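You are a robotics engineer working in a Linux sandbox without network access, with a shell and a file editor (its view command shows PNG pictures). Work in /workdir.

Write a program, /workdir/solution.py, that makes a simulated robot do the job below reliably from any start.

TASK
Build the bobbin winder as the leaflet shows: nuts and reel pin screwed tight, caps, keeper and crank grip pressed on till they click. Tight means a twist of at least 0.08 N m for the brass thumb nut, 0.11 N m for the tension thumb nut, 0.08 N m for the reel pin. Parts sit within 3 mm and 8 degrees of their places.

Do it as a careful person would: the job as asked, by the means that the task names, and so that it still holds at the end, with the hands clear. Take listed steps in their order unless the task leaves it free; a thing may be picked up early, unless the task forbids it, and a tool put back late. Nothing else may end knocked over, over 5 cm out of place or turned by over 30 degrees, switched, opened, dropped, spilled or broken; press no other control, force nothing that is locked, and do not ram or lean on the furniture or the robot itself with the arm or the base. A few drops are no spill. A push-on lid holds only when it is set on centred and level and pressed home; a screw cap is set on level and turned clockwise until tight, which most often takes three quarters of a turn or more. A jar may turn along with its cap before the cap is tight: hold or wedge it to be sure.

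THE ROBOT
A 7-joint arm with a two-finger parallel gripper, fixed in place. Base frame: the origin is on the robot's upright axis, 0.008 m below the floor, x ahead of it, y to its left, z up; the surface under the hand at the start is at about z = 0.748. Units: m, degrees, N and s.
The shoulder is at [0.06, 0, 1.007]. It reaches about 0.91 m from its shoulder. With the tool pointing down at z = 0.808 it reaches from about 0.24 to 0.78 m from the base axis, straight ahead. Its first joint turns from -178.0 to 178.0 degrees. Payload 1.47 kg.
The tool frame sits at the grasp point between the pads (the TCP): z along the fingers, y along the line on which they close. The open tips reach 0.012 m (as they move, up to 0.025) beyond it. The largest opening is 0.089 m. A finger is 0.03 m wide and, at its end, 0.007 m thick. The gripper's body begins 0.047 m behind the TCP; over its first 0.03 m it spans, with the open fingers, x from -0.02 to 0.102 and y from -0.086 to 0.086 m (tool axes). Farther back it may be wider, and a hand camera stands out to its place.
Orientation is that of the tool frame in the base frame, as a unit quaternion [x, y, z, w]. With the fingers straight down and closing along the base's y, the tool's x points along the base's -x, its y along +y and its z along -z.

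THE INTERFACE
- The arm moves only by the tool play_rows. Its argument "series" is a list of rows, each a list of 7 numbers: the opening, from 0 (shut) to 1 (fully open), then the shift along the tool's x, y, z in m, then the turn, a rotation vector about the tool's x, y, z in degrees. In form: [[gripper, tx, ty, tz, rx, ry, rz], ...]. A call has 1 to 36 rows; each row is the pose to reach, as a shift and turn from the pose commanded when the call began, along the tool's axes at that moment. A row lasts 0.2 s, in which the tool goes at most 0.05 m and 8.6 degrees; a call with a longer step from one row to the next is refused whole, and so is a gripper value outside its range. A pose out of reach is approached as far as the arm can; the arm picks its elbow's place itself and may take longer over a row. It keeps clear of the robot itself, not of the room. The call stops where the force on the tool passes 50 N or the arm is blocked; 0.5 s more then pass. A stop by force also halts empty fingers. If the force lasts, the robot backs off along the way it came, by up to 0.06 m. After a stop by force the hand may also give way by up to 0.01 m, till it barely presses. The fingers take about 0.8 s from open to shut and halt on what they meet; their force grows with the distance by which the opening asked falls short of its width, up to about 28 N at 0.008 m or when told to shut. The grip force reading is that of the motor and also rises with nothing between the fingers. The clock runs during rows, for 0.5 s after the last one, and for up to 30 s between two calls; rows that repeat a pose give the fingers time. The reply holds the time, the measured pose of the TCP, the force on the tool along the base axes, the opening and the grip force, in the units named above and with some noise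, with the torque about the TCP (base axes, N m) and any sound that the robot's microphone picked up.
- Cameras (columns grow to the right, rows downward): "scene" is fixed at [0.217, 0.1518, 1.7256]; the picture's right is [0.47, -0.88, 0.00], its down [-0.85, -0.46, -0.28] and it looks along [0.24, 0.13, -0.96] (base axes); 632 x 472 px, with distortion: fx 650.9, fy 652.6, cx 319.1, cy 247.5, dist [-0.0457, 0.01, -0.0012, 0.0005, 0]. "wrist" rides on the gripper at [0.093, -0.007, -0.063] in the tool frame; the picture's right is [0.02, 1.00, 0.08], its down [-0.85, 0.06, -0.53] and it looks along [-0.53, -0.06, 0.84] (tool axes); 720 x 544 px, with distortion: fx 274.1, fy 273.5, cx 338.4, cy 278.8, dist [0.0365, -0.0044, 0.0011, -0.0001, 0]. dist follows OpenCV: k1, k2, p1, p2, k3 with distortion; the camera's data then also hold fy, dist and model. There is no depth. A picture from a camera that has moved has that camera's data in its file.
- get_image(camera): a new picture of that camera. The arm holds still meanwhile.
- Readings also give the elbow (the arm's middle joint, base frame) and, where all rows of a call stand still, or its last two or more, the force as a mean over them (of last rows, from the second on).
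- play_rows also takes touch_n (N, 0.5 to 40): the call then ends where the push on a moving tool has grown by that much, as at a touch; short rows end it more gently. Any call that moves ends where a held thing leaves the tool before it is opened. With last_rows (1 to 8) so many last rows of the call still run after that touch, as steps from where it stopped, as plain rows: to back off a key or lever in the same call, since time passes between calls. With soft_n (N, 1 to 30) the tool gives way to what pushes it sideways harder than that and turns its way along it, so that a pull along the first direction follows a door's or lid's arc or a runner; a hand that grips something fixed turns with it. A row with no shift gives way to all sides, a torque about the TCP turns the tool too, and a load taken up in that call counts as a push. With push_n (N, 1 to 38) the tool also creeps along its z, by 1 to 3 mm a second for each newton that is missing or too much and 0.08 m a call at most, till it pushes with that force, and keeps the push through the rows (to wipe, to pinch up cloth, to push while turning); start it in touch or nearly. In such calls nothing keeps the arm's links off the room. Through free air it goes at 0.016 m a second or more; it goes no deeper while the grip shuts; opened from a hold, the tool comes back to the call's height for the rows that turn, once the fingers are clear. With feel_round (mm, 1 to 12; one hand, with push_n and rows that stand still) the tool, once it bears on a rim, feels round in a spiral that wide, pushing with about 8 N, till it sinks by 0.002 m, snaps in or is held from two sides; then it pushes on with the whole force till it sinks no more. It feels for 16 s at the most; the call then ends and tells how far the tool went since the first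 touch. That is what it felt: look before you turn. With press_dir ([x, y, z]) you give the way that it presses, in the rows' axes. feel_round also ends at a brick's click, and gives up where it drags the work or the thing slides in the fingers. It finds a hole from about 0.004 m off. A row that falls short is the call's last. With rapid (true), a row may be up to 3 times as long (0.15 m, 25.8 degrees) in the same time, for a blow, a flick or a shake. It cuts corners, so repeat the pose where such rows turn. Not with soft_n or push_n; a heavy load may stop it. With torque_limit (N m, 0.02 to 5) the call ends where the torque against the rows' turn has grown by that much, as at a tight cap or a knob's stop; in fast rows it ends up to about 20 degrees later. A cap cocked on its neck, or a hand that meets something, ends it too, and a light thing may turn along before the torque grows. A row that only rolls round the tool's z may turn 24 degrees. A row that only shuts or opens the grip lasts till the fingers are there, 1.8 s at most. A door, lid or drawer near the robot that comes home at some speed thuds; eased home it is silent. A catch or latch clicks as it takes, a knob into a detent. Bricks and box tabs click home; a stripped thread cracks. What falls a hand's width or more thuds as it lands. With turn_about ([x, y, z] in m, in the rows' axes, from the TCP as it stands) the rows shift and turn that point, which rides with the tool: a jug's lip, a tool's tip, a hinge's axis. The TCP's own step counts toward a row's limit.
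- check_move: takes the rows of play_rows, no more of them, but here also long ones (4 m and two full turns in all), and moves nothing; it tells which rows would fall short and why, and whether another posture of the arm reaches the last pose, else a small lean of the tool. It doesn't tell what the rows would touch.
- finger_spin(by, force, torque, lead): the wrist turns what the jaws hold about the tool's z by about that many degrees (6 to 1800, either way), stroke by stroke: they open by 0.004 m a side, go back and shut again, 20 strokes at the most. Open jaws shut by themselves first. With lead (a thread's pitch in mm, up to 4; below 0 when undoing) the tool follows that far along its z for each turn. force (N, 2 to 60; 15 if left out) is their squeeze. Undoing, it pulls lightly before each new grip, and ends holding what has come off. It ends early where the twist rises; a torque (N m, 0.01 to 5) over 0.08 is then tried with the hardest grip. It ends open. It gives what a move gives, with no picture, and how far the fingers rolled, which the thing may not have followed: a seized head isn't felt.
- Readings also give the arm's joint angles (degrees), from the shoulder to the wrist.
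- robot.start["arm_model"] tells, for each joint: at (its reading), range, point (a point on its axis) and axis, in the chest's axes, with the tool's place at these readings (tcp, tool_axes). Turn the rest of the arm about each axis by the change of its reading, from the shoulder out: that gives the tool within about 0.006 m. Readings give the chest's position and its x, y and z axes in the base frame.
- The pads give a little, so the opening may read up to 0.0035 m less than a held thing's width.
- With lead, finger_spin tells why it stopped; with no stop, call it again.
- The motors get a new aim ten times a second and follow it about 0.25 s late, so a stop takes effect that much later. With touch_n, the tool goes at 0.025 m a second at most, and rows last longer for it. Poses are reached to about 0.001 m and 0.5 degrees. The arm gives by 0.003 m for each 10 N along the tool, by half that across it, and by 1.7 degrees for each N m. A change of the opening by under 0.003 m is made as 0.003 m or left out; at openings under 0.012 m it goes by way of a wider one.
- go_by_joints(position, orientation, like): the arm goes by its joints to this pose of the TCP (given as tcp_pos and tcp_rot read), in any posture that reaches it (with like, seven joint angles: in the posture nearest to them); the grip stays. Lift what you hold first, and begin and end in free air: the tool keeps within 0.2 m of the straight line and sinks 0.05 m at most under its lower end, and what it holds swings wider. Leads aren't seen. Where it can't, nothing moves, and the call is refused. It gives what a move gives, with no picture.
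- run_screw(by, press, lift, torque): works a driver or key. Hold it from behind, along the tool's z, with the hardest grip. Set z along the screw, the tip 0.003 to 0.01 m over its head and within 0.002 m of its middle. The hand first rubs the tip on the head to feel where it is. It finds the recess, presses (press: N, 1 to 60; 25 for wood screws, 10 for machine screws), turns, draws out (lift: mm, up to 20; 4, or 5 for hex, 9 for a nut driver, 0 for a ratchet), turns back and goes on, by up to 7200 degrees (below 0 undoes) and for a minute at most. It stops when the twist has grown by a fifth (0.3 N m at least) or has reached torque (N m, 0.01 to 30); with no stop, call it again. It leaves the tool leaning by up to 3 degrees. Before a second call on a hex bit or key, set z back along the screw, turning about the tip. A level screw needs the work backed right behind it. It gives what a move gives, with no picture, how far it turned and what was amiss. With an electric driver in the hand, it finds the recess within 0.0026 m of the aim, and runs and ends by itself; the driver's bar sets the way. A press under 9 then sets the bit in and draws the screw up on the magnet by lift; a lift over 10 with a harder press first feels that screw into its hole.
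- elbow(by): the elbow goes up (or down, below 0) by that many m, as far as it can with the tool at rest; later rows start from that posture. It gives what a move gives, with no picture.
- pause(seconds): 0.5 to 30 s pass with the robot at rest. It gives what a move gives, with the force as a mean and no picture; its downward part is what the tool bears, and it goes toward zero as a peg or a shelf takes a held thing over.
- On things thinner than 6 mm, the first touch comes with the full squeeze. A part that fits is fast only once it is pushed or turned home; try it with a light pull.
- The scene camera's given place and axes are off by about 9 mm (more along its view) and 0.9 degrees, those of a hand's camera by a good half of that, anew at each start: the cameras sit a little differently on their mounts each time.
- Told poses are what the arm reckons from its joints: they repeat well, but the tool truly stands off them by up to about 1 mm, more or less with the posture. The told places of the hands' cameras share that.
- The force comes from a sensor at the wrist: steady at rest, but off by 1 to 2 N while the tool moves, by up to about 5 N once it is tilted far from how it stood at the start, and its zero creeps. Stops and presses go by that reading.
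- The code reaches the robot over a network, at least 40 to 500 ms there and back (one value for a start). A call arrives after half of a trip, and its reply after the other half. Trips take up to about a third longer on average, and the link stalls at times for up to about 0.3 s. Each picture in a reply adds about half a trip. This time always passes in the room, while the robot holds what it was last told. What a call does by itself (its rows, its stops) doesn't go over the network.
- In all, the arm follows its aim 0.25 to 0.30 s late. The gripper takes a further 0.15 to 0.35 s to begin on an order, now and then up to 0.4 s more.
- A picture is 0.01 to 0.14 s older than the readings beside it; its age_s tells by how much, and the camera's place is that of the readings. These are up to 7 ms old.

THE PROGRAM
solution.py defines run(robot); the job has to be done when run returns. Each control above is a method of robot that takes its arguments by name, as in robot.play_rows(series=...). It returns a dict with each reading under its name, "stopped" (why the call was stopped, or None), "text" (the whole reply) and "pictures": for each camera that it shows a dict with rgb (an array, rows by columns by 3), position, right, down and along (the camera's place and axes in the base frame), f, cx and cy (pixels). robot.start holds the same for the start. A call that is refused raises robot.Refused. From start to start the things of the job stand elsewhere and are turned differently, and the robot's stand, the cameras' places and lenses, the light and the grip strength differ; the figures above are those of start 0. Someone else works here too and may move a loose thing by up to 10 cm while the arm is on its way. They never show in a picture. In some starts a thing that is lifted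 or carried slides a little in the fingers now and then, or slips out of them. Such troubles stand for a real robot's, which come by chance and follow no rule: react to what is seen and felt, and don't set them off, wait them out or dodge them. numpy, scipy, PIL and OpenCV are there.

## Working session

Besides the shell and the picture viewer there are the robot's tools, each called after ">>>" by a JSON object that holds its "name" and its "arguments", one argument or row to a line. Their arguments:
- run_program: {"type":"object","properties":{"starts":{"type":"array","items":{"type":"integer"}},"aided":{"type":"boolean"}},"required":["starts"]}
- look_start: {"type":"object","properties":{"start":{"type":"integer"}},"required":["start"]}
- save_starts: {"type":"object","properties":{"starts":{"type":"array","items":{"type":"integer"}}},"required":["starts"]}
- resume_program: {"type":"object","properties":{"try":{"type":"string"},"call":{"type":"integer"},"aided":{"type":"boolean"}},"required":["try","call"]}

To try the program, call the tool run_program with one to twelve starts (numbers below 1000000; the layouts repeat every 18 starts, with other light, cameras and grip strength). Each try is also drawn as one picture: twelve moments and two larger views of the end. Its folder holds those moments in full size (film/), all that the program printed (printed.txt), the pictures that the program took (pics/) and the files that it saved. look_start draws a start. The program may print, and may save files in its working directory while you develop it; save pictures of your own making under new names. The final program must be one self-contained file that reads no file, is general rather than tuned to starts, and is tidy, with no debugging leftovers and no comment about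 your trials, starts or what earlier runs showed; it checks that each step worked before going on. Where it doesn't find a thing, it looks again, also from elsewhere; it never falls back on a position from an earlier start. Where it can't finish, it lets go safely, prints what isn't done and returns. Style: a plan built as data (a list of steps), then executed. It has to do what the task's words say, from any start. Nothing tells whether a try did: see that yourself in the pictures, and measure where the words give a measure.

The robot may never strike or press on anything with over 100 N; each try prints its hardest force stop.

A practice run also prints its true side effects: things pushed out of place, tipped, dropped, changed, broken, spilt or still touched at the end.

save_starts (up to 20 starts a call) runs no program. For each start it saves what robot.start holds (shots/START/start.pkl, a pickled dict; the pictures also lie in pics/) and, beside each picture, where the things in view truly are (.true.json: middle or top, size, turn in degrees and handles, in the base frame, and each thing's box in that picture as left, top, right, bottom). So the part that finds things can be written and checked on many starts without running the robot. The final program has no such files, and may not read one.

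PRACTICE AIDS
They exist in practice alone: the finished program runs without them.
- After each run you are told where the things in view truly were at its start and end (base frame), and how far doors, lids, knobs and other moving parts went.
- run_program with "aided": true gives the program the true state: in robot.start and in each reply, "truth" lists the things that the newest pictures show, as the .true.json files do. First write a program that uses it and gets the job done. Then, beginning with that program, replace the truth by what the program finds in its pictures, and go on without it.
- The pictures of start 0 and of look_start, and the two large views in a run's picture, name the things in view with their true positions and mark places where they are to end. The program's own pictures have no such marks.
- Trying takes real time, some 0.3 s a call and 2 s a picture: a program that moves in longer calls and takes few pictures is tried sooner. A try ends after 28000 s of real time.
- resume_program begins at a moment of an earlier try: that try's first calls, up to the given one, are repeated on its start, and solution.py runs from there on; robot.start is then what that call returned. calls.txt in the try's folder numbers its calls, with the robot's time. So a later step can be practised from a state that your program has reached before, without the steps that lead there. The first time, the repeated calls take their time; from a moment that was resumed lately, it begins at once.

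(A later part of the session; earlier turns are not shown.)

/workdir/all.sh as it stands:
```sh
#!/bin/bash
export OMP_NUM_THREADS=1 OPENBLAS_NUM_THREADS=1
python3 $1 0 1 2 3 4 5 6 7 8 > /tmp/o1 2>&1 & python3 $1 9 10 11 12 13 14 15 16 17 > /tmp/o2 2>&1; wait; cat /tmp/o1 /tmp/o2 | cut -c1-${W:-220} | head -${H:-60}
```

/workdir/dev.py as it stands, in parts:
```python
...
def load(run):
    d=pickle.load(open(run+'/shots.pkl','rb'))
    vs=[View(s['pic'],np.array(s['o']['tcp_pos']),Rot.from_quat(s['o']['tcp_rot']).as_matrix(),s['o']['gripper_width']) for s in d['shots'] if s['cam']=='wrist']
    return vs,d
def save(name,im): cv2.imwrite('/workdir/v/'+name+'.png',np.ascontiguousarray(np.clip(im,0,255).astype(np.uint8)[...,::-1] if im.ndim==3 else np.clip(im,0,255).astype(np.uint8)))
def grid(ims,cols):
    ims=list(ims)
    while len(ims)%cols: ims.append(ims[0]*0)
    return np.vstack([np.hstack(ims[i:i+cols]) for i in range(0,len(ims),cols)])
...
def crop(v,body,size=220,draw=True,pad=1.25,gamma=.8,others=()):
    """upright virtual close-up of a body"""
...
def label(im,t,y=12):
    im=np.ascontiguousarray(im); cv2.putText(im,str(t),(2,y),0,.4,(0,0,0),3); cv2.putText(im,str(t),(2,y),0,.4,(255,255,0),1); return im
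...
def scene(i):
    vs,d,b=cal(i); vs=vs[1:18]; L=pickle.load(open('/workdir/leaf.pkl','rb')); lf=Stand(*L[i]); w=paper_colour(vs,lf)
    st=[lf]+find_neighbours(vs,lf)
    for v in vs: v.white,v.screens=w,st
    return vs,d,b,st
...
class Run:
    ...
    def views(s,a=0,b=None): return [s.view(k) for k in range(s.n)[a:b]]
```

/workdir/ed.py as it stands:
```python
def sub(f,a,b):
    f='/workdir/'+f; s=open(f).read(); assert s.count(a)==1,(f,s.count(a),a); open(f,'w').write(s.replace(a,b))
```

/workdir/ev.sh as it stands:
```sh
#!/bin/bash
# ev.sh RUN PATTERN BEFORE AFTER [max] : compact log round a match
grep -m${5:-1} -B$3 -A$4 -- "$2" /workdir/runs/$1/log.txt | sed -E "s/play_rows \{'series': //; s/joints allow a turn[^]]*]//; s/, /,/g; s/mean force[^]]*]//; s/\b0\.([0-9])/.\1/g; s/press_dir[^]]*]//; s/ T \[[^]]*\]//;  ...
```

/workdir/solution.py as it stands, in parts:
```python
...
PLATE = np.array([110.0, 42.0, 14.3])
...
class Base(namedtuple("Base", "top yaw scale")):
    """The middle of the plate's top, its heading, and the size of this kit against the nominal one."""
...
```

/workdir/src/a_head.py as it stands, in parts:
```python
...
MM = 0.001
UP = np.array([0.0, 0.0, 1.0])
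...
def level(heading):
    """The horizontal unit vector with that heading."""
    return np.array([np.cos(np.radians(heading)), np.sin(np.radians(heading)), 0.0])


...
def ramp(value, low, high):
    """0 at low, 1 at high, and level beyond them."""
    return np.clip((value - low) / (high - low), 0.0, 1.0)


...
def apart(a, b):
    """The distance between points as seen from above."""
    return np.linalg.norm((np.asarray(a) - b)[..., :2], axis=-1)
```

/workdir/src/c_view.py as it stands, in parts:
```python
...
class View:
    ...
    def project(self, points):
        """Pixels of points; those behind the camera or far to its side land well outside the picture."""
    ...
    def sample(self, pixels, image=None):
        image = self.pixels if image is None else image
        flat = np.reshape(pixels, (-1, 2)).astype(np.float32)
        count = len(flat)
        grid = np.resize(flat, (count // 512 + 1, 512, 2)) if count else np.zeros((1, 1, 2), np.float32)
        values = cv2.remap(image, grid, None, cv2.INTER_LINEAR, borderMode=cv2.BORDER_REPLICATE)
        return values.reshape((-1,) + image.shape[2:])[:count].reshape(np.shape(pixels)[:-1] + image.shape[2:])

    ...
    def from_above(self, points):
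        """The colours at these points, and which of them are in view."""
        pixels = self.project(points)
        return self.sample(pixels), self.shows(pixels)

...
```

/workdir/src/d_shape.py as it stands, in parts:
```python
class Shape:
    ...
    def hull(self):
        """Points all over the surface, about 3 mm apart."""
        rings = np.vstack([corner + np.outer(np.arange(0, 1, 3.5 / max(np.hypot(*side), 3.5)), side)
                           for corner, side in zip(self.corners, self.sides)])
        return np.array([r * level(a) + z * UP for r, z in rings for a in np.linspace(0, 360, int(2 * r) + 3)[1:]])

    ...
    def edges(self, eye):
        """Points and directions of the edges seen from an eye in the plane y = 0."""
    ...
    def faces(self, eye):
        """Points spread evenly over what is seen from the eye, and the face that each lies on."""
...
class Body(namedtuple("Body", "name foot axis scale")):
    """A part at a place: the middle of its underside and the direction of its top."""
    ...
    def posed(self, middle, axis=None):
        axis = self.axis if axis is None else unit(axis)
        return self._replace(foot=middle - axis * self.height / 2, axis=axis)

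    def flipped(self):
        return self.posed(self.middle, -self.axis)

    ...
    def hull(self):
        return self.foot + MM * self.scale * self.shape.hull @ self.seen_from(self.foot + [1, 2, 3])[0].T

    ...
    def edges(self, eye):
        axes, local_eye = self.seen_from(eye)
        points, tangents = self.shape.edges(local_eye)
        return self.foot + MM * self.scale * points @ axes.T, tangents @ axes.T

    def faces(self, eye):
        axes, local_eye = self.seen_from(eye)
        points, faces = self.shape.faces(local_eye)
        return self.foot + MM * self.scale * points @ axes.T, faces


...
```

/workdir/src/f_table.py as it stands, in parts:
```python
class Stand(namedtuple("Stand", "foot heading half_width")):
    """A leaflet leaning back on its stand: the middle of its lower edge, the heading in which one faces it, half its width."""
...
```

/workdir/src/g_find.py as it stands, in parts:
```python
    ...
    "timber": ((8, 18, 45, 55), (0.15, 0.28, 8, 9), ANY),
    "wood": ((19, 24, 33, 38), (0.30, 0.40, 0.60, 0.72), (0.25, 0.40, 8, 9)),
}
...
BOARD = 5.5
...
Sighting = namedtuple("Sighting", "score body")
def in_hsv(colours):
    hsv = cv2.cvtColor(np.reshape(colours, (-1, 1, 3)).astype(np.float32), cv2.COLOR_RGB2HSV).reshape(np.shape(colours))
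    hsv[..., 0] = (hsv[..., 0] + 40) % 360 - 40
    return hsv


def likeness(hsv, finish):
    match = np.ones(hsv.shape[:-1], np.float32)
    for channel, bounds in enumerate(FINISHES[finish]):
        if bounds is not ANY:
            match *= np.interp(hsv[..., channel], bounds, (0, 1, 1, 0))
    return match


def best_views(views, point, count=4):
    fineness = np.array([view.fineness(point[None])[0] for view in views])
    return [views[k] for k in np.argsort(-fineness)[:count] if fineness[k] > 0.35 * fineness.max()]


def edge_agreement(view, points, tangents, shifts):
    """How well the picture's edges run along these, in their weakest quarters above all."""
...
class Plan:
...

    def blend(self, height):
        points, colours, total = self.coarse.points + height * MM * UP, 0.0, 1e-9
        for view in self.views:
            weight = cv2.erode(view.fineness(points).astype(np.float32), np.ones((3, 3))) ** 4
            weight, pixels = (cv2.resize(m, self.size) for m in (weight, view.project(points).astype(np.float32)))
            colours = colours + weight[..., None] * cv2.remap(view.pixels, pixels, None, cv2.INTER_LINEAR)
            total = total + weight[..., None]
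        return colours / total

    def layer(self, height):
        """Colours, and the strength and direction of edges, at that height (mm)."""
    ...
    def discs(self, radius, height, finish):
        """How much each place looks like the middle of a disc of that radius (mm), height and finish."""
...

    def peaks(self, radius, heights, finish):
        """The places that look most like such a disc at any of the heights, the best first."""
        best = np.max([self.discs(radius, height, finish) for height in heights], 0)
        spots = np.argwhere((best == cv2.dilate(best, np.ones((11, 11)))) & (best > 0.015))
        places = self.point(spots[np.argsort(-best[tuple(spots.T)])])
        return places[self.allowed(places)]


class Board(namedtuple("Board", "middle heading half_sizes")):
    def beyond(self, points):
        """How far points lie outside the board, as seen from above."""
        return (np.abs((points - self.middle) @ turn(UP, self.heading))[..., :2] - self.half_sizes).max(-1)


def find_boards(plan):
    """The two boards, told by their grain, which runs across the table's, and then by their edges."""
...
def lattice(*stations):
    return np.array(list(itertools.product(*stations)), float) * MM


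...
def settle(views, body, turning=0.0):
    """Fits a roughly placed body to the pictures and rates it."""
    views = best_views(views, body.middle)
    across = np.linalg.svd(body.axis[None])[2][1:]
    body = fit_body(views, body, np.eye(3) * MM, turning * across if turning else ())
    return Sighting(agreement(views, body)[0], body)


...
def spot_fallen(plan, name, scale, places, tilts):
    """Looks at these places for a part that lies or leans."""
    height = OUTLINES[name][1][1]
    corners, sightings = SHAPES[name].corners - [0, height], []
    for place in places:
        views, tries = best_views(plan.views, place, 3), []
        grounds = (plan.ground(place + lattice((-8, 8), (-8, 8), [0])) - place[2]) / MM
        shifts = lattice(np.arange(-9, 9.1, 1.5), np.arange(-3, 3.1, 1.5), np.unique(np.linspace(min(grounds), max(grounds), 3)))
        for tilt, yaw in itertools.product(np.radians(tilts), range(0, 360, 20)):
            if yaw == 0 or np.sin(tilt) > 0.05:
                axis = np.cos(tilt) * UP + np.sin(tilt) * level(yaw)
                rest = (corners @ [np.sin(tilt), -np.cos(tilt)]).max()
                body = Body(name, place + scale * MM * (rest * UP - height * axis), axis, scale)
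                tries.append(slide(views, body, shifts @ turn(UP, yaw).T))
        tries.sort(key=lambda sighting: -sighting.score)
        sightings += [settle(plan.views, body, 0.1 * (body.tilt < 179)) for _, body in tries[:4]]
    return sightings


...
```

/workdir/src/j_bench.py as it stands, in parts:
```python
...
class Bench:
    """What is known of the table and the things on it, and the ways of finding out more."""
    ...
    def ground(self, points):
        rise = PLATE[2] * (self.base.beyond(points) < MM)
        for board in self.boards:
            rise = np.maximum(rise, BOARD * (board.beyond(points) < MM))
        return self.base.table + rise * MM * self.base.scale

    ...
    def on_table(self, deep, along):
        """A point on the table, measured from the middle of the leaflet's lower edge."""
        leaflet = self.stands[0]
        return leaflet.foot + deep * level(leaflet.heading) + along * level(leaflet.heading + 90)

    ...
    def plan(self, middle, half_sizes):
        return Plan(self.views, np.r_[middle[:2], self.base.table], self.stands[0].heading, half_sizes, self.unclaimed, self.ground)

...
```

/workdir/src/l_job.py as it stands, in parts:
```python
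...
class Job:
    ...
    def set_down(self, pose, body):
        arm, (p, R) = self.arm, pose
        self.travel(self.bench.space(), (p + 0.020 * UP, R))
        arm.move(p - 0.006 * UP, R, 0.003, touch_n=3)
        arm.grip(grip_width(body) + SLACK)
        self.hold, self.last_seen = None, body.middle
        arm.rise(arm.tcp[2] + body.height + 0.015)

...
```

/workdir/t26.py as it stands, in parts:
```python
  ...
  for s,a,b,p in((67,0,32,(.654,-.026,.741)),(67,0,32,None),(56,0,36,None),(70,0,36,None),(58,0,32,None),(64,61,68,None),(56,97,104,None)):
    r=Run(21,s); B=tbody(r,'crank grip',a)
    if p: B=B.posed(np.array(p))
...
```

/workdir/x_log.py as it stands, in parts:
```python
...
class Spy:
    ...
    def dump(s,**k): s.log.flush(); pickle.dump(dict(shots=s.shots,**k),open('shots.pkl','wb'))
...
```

View /workdir/v/a.png

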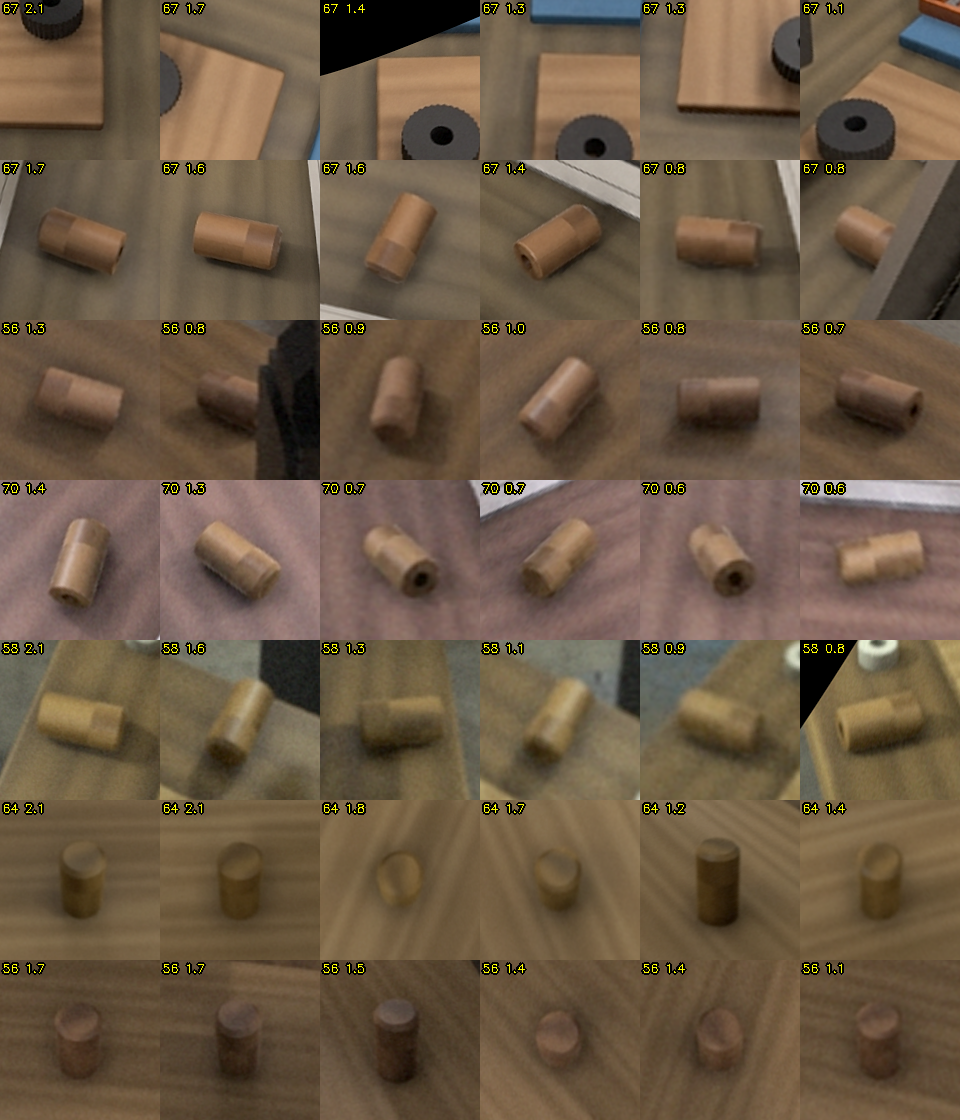

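```bash
cd /workdir
cat > sets.py <<'E'
from dev import *
SETS=[(18,12),(18,3)]+[(20,s) for s in(19,20,22,23,24,25,27,29,32,33)]+[(21,s) for s in(54,56,58,61,62,64,67,70)]+[(5,i) for i in range(18)]
def dataset(k):
    """survey views, bench with the other parts known, truth of the grip"""
    n,s=SETS[k]; b=Bench(None)
    if n==5:
        vs,d,b.base,b.stands=scene(s); w=pickle.load(open(f'worlds/{s}.pkl','rb')); t=d['truth']['crank grip'][0]
    else:
        r=Run(n,s); w=r.d['states'][0] if 'states' in r.d else None; vs=r.views(0,21); b.base,b.stands=(Base(*w['base']),[Stand(*x) for x in w['stands']]) if w else (r.base,r.stands)
        t=next(t for x in r.d['shots'] for t in x['truth'] if t['name']=='crank grip')
        if not w: w=pickle.load(open(f'worlds/{s%18}.pkl','rb')); b.base=b.base._replace(top=np.r_[w['base'][0][:2],b.base.top[2]],yaw=w['base'][1])
    b.views=vs; b.loose=[Body(*x) for x in w['loose'] if x[0]!='crank grip']
    b.boards=find_boards(b.plan(b.on_table(-.11,0),(.27,.4)))
    return b,t
E
cat > t27.py <<'E'
from sets import *
for k in range(len(SETS))[int(sys.argv[1])>0::2]:
    b,t=dataset(k); plan=b.plan(b.on_table(-.11,0),(.27,.4)); c=np.array(t['centre']); sc=b.base.scale
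    places=plan.peaks(sc*7,sc*(7+np.array([-3,0,BOARD,PLATE[2]])),'wood'); rank=np.flatnonzero(apart(places,c)<.011)
    c[2]=b.ground(c[None])[0]+.007*sc; T=Body('crank grip',c,UP,sc).posed(c,level(t['yaw'])); s,T=max((settle(b.views,x,.1) for x in (T,T.flipped())),key=lambda s:s[0])
    vs=best_views(b.views,c); hs=np.median(np.vstack([in_hsv(v.sample(v.project(T.faces(v.eye)[0]))/v.white) for v in vs]),0)
    e=np.mean([edge_agreement(v,*T.edges(v.eye),np.zeros((1,3)))[0] for v in vs])
    bd=np.median(np.vstack([in_hsv(v.from_above(x.middle+lattice(range(-40,41,8),range(-40,41,8),[5]))[0]/v.white) for x in b.boards for v in best_views(b.views,x.middle,2)]),0)
    print(SETS[k][1],'B' if min(x.beyond(c) for x in b.boards)<0 else 't','rank',rank[:1],'s%.2f e%.2f'%(s,e),hs,'board',bd)
E
./all.sh t27.py
```

```text
12 t rank [0] s0.39 e0.51 [27.08  0.55  0.51] board [33.93  0.45  0.82]
19 B rank [0] s0.10 e0.12 [31.76  0.5   0.65] board [35.66  0.49  0.99]
22 t rank [1] s0.46 e0.60 [28.67  0.46  0.8 ] board [39.02  0.48  1.07]
24 t rank [2] s0.64 e0.68 [26.67  0.46  0.66] board [30.74  0.43  0.86]
27 B rank [] s0.28 e0.41 [31.61  0.52  0.59] board [35.08  0.44  0.8 ]
32 t rank [0] s0.39 e0.50 [27.57  0.47  0.58] board [35.59  0.45  0.73]
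54 t rank [3] s0.40 e0.59 [28.22  0.49  0.5 ] board [27.7   0.41  0.92]
58 t rank [2] s0.30 e0.44 [33.92  0.51  0.79] board [37.4   0.45  0.99]
62 B rank [2] s0.45 e0.50 [29.15  0.52  0.53] board [27.26  0.41  0.82]
67 t rank [6] s0.43 e0.50 [26.68  0.5   0.59] board [29.07  0.45  0.81]
0 t rank [0] s0.45 e0.59 [25.92  0.43  0.62] board [34.47  0.42  0.84]
2 t rank [5] s0.57 e0.65 [29.74  0.49  0.78] board [27.84  0.45  0.78]
4 t rank [0] s0.49 e0.53 [29.46  0.46  0.67] board [36.98  0.48  0.9 ]
6 t rank [0] s0.35 e0.40 [31.65  0.57  0.62] board [30.57  0.43  0.93]
8 B rank [0] s0.24 e0.33 [30.39  0.62  0.49] board [35.83  0.57  0.86]
10 t rank [0] s0.48 e0.61 [30.4   0.56  0.5 ] board [31.81  0.44  0.8 ]
12 t rank [1] s0.45 e0.51 [27.5   0.55  0.61] board [34.56  0.47  0.8 ]
14 t rank [0] s0.52 e0.62 [30.94  0.56  0.73] board [35.03  0.5   0.78]
16 t rank [0] s0.48 e0.51 [29.46  0.51  0.64] board [31.71  0.42  0.8 ]
3 t rank [0] s0.55 e0.51 [27.98  0.51  0.71] board [29.57  0.44  0.69]
20 t rank [21] s0.45 e0.68 [24.31  0.51  0.62] board [30.08  0.5   0.67]
23 B rank [1] s0.39 e0.55 [27.75  0.55  0.57] board [28.85  0.49  0.95]
25 t rank [10] s0.48 e0.59 [29.94  0.54  0.62] board [31.03  0.47  0.74]
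29 B rank [0] s0.06 e0.07 [31.87  0.53  0.58] board [33.65  0.51  1.04]
33 t rank [11] s0.35 e0.55 [25.32  0.54  0.6 ] board [26.94  0.42  1.03]
56 t rank [39] s0.33 e0.54 [23.78  0.43  0.66] board [31.97  0.44  0.63]
61 t rank [4] s0.49 e0.65 [30.02  0.45  0.67] board [34.1   0.43  0.68]
64 t rank [0] s0.43 e0.53 [30.61  0.57  0.57] board [28.87  0.43  0.92]
70 t rank [7] s0.43 e0.55 [30.64  0.47  0.58] board [35.7   0.46  0.7 ]
1 B rank [9] s0.11 e0.15 [34.17  0.48  0.62] board [34.53  0.41  0.86]
3 t rank [0] s0.57 e0.61 [27.95  0.51  0.72] board [29.3   0.43  0.76]
5 B rank [0] s0.30 e0.32 [30.97  0.47  0.62] board [34.1   0.47  0.96]
7 t rank [0] s0.52 e0.64 [28.19  0.46  0.6 ] board [31.47  0.44  0.66]
9 B rank [] s0.32 e0.39 [31.61  0.55  0.82] board [33.5   0.48  1.02]
11 B rank [0] s0.04 e0.05 [30.12  0.51  0.54] board [35.91  0.46  0.9 ]
13 t rank [1] s0.58 e0.63 [28.32  0.5   0.6 ] board [35.26  0.43  0.83]
15 t rank [0] s0.48 e0.52 [26.69  0.48  0.66] board [27.65  0.36  0.89]
17 B rank [0] s0.33 e0.35 [28.71  0.52  0.57] board [32.28  0.44  0.71]
```

```bash
cd /workdir && python3 - <<'E'
from ed import sub
f='src/g_find.py'
sub(f,'''    def peaks(self, radius, heights, finish):
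        """The places that look most like such a disc at any of the heights, the best first."""
        best = np.max([self.discs(radius, height, finish) for height in heights], 0)
''','''    def rods(self, radius, length, height, finish):
        """How much each place looks like the middle of a lying rod of that size (mm), height and finish."""
        hsv, edges = self.layer(height)
        y, x = np.indices((int(length) // 2 * 2 + 11,) * 2) - int(length) // 2 - 5.0
        best = 0.0
        for angle in np.radians(np.arange(0, 180, 10)):
            across, along = x * np.cos(angle) + y * np.sin(angle), y * np.cos(angle) - x * np.sin(angle)
            aligned = edges[0] * float(np.cos(2 * angle)) + edges[1] * float(np.sin(2 * angle))
            sides = [ramp(np.abs(sign * across - radius), 1.4, 0) * (np.abs(along) < 0.4 * length) for sign in (-1, 1)]
            ends = [-ramp(np.abs(sign * along - length / 2), 2.2, 0) * (np.abs(across) < 0.6 * radius) for sign in (-1, 1)]
            found = [np.maximum(cv2.filter2D(aligned, -1, line / np.abs(line).sum()), 0.02) for line in sides + ends]
            best = np.maximum(best, found[0] * found[1] * np.sqrt(found[2] * found[3]))
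        return np.cbrt(best) * cv2.blur(likeness(hsv, finish), (int(1.5 * radius),) * 2)

    def peaks(self, radius, heights, finish, length=None):
        """The places that look most like such a disc, or with a length such a rod, at any of the heights; the best first."""
        best = np.max([self.rods(radius, length, height, finish) if length else self.discs(radius, height, finish)
                       for height in heights], 0)
''')
sub(f,'"wood": ((19, 24, 33, 38), (0.30, 0.40, 0.60, 0.72), (0.25, 0.40, 8, 9))','"wood": ((14, 21, 35, 42), (0.26, 0.37, 0.64, 0.76), (0.18, 0.32, 8, 9))')
sub(f,'''        sightings += [settle(plan.views, body, 0.1 * (body.tilt < 179)) for _, body in tries[:4]]
    return sightings
''','''        sightings += [settle(plan.views, body, 0.1 * (body.tilt < 179)) for _, body in tries[:4]]
    return [Sighting(score * (0.4 + 0.6 * ramp(abs(plan.gap_under(body)), 3.5 * MM, 2 * MM)), body) for score, body in sightings]
''')
sub(f,'''    def blend(self, height):''','''    def gap_under(self, body):
        points = body.hull()
        return (points[:, 2] - self.ground(body.middle + 0.8 * (points - body.middle))).min()

    def blend(self, height):''')
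E
cat > t27.py <<'E'
from sets import *
for k in range(len(SETS))[int(sys.argv[1])>0::2]:
    b,t=dataset(k); b.loose=[x for x in b.loose if x.name!='pin holder']; plan=b.plan(b.on_table(-.11,0),(.27,.4)); c=np.array(t['centre']); sc=b.base.scale; t0=time.time()
    places=plan.peaks(sc*7,sc*(7+np.array([0,BOARD])),'wood',sc*25.5); rank=np.flatnonzero(apart(places,c)<.007); t1=time.time()
    S=spot_fallen(plan,'crank grip',sc,places[:10],(90,)); T=max([s for s in S if apart(s.body.middle,c)<.003],key=lambda s:s[0],default=Sighting(0,None)); F=max([s for s in S if apart(s.body.middle,c)>.003],key=lambda s:s[0])
    print(SETS[k][1],'B' if min(x.beyond(c) for x in b.boards)<0 else 't',*rank[:1],'%.2f/%.2f'%(T.score,F.score),T.body and '%.1f'%(plan.gap_under(T.body)*1e3),'near' if apart(F.body.middle,c)<.02 else '',end='; ')
print('%.1f %.1f'%(t1-t0,time.time()-t1))
E
W=900 ./all.sh t27.py
```

```text
12 t 0 0.44/0.26 -0.0 ; 19 B 0 0.44/0.22 1.3 ; 22 t 0 0.52/0.27 0.6 near; 24 t 0 0.68/0.16 -1.9 ; 27 B 0.00/0.29 None near; 32 t 0 0.48/0.13 -0.6 ; 54 t 0 0.46/0.15 0.0 ; 58 t 0 0.39/0.13 0.0 near; 62 B 3 0.49/0.18 0.5 ; 67 t 0 0.48/0.26 -0.2 ; 0 t 0 0.52/0.23 -0.7 ; 2 t 0 0.62/0.25 -0.2 near; 4 t 0 0.51/0.17 1.4 ; 6 t 0.38/0.20 -0.2 ; 8 B 0 0.32/0.16 0.3 ; 10 t 0 0.56/0.25 0.6 ; 12 t 2 0.48/0.18 -0.5 ; 14 t 0 0.57/0.21 -0.3 ; 16 t 0 0.49/0.26 -1.0 near; 2.2 3.0
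3 t 0 0.59/0.18 -1.3 ; 20 t 0 0.57/0.36 -0.5 ; 23 B 36 0.00/0.20 None ; 25 t 0 0.54/0.22 -0.5 near; 29 B 2 0.24/0.22 -0.2 ; 33 t 1 0.43/0.16 0.3 ; 56 t 0 0.46/0.20 -0.4 ; 61 t 0 0.57/0.39 -0.3 ; 64 t 0 0.48/0.22 0.1 ; 70 t 0 0.48/0.15 -0.5 ; 1 B 1 0.21/0.20 -0.8 ; 3 t 0 0.60/0.32 -0.9 ; 5 B 1 0.29/0.18 0.0 ; 7 t 0 0.58/0.21 -0.6 ; 9 B 3 0.34/0.27 -0.1 ; 11 B 1 0.35/0.17 -0.2 ; 13 t 0 0.61/0.28 -0.6 ; 15 t 0 0.51/0.23 -0.4 ; 17 B 0 0.33/0.25 -0.7 ; 2.3 2.4
```

```bash
cd /workdir && cat > t28.py <<'E'
from sets import *
out=[]
for k in range(len(SETS))[int(sys.argv[1])>0::2]:
    b,t=dataset(k); b.loose=[x for x in b.loose if x.name!='pin holder']; plan=b.plan(b.on_table(-.11,0),(.27,.4)); c=np.array(t['centre']); sc=b.base.scale; t0=time.time()
    places=np.vstack([plan.peaks(sc*7,sc*(7+np.array([0,BOARD])),'wood',L)[:8] for L in(sc*25.5,None)]+[np.r_[c[:2],b.base.table]])
    S=spot_fallen(plan,'crank grip',sc,places,(90,)); T=max([s for s in S if apart(s.body.middle,c)<.003],key=lambda s:s[0],default=Sighting(0,None)); F=max([s for s in S if apart(s.body.middle,c)>.003],key=lambda s:s[0])
    out.append((k,T.score,T.body and tuple(T.body),F.score,tuple(F.body),c))
pickle.dump(out,open('/tmp/grip%d.pkl'%(int(sys.argv[1])>0),'wb'))
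E
./all.sh t28.py; cat > t29.py <<'E'
from sets import *
out=sorted(pickle.load(open('/tmp/grip0.pkl','rb'))+pickle.load(open('/tmp/grip1.pkl','rb')),key=lambda o:o[1]/o[3]); ims=[]
for k,ts,T,fs,F,c in out[:10]:
    b,t=dataset(k)
    for s,B in((ts,T),(fs,F)):
        B=Body(*B) if B else Body(*F).posed(c)
        ims+=[label(crop(v,B,125,draw=i==1,pad=1.5),'%d %.2f'%(SETS[k][1],s)) for i,v in enumerate((best_views(b.views,B.middle)*2)[:2])]
save('a',grid(ims,8))
E
python3 t29.py
```

```text
(no output)
```

View /workdir/v/a.png

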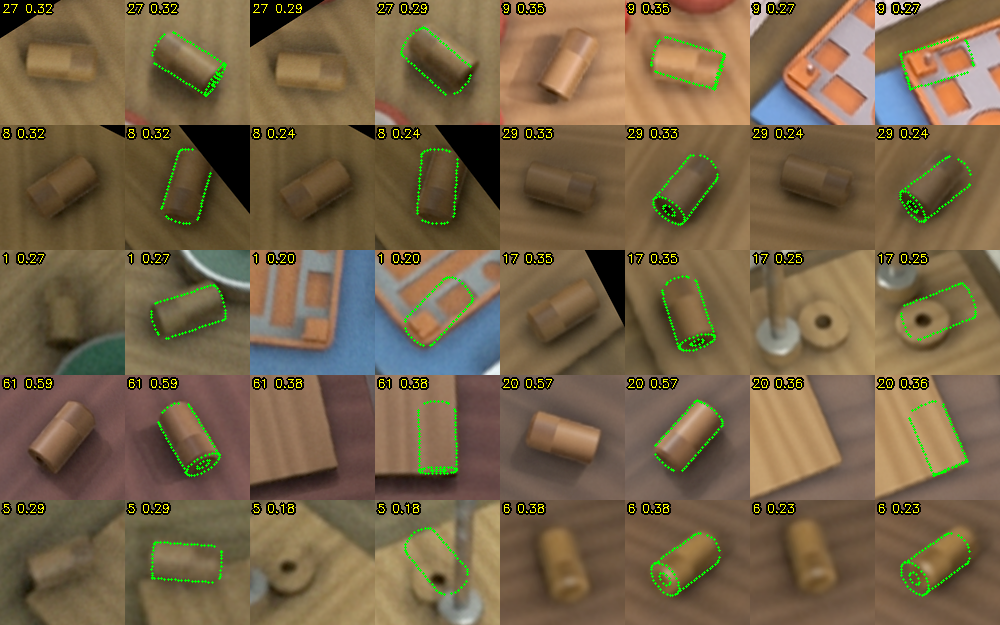

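```bash
cd /workdir && wc -l src/*.py
```

```text
    57 src/a_head.py
    69 src/b_kin.py
   135 src/c_view.py
   235 src/d_shape.py
   112 src/e_base.py
    84 src/f_table.py
   285 src/g_find.py
   112 src/h_arm.py
   156 src/i_space.py
   265 src/j_bench.py
   116 src/k_grasp.py
   487 src/l_job.py
    16 src/m_run.py
  2129 total
```

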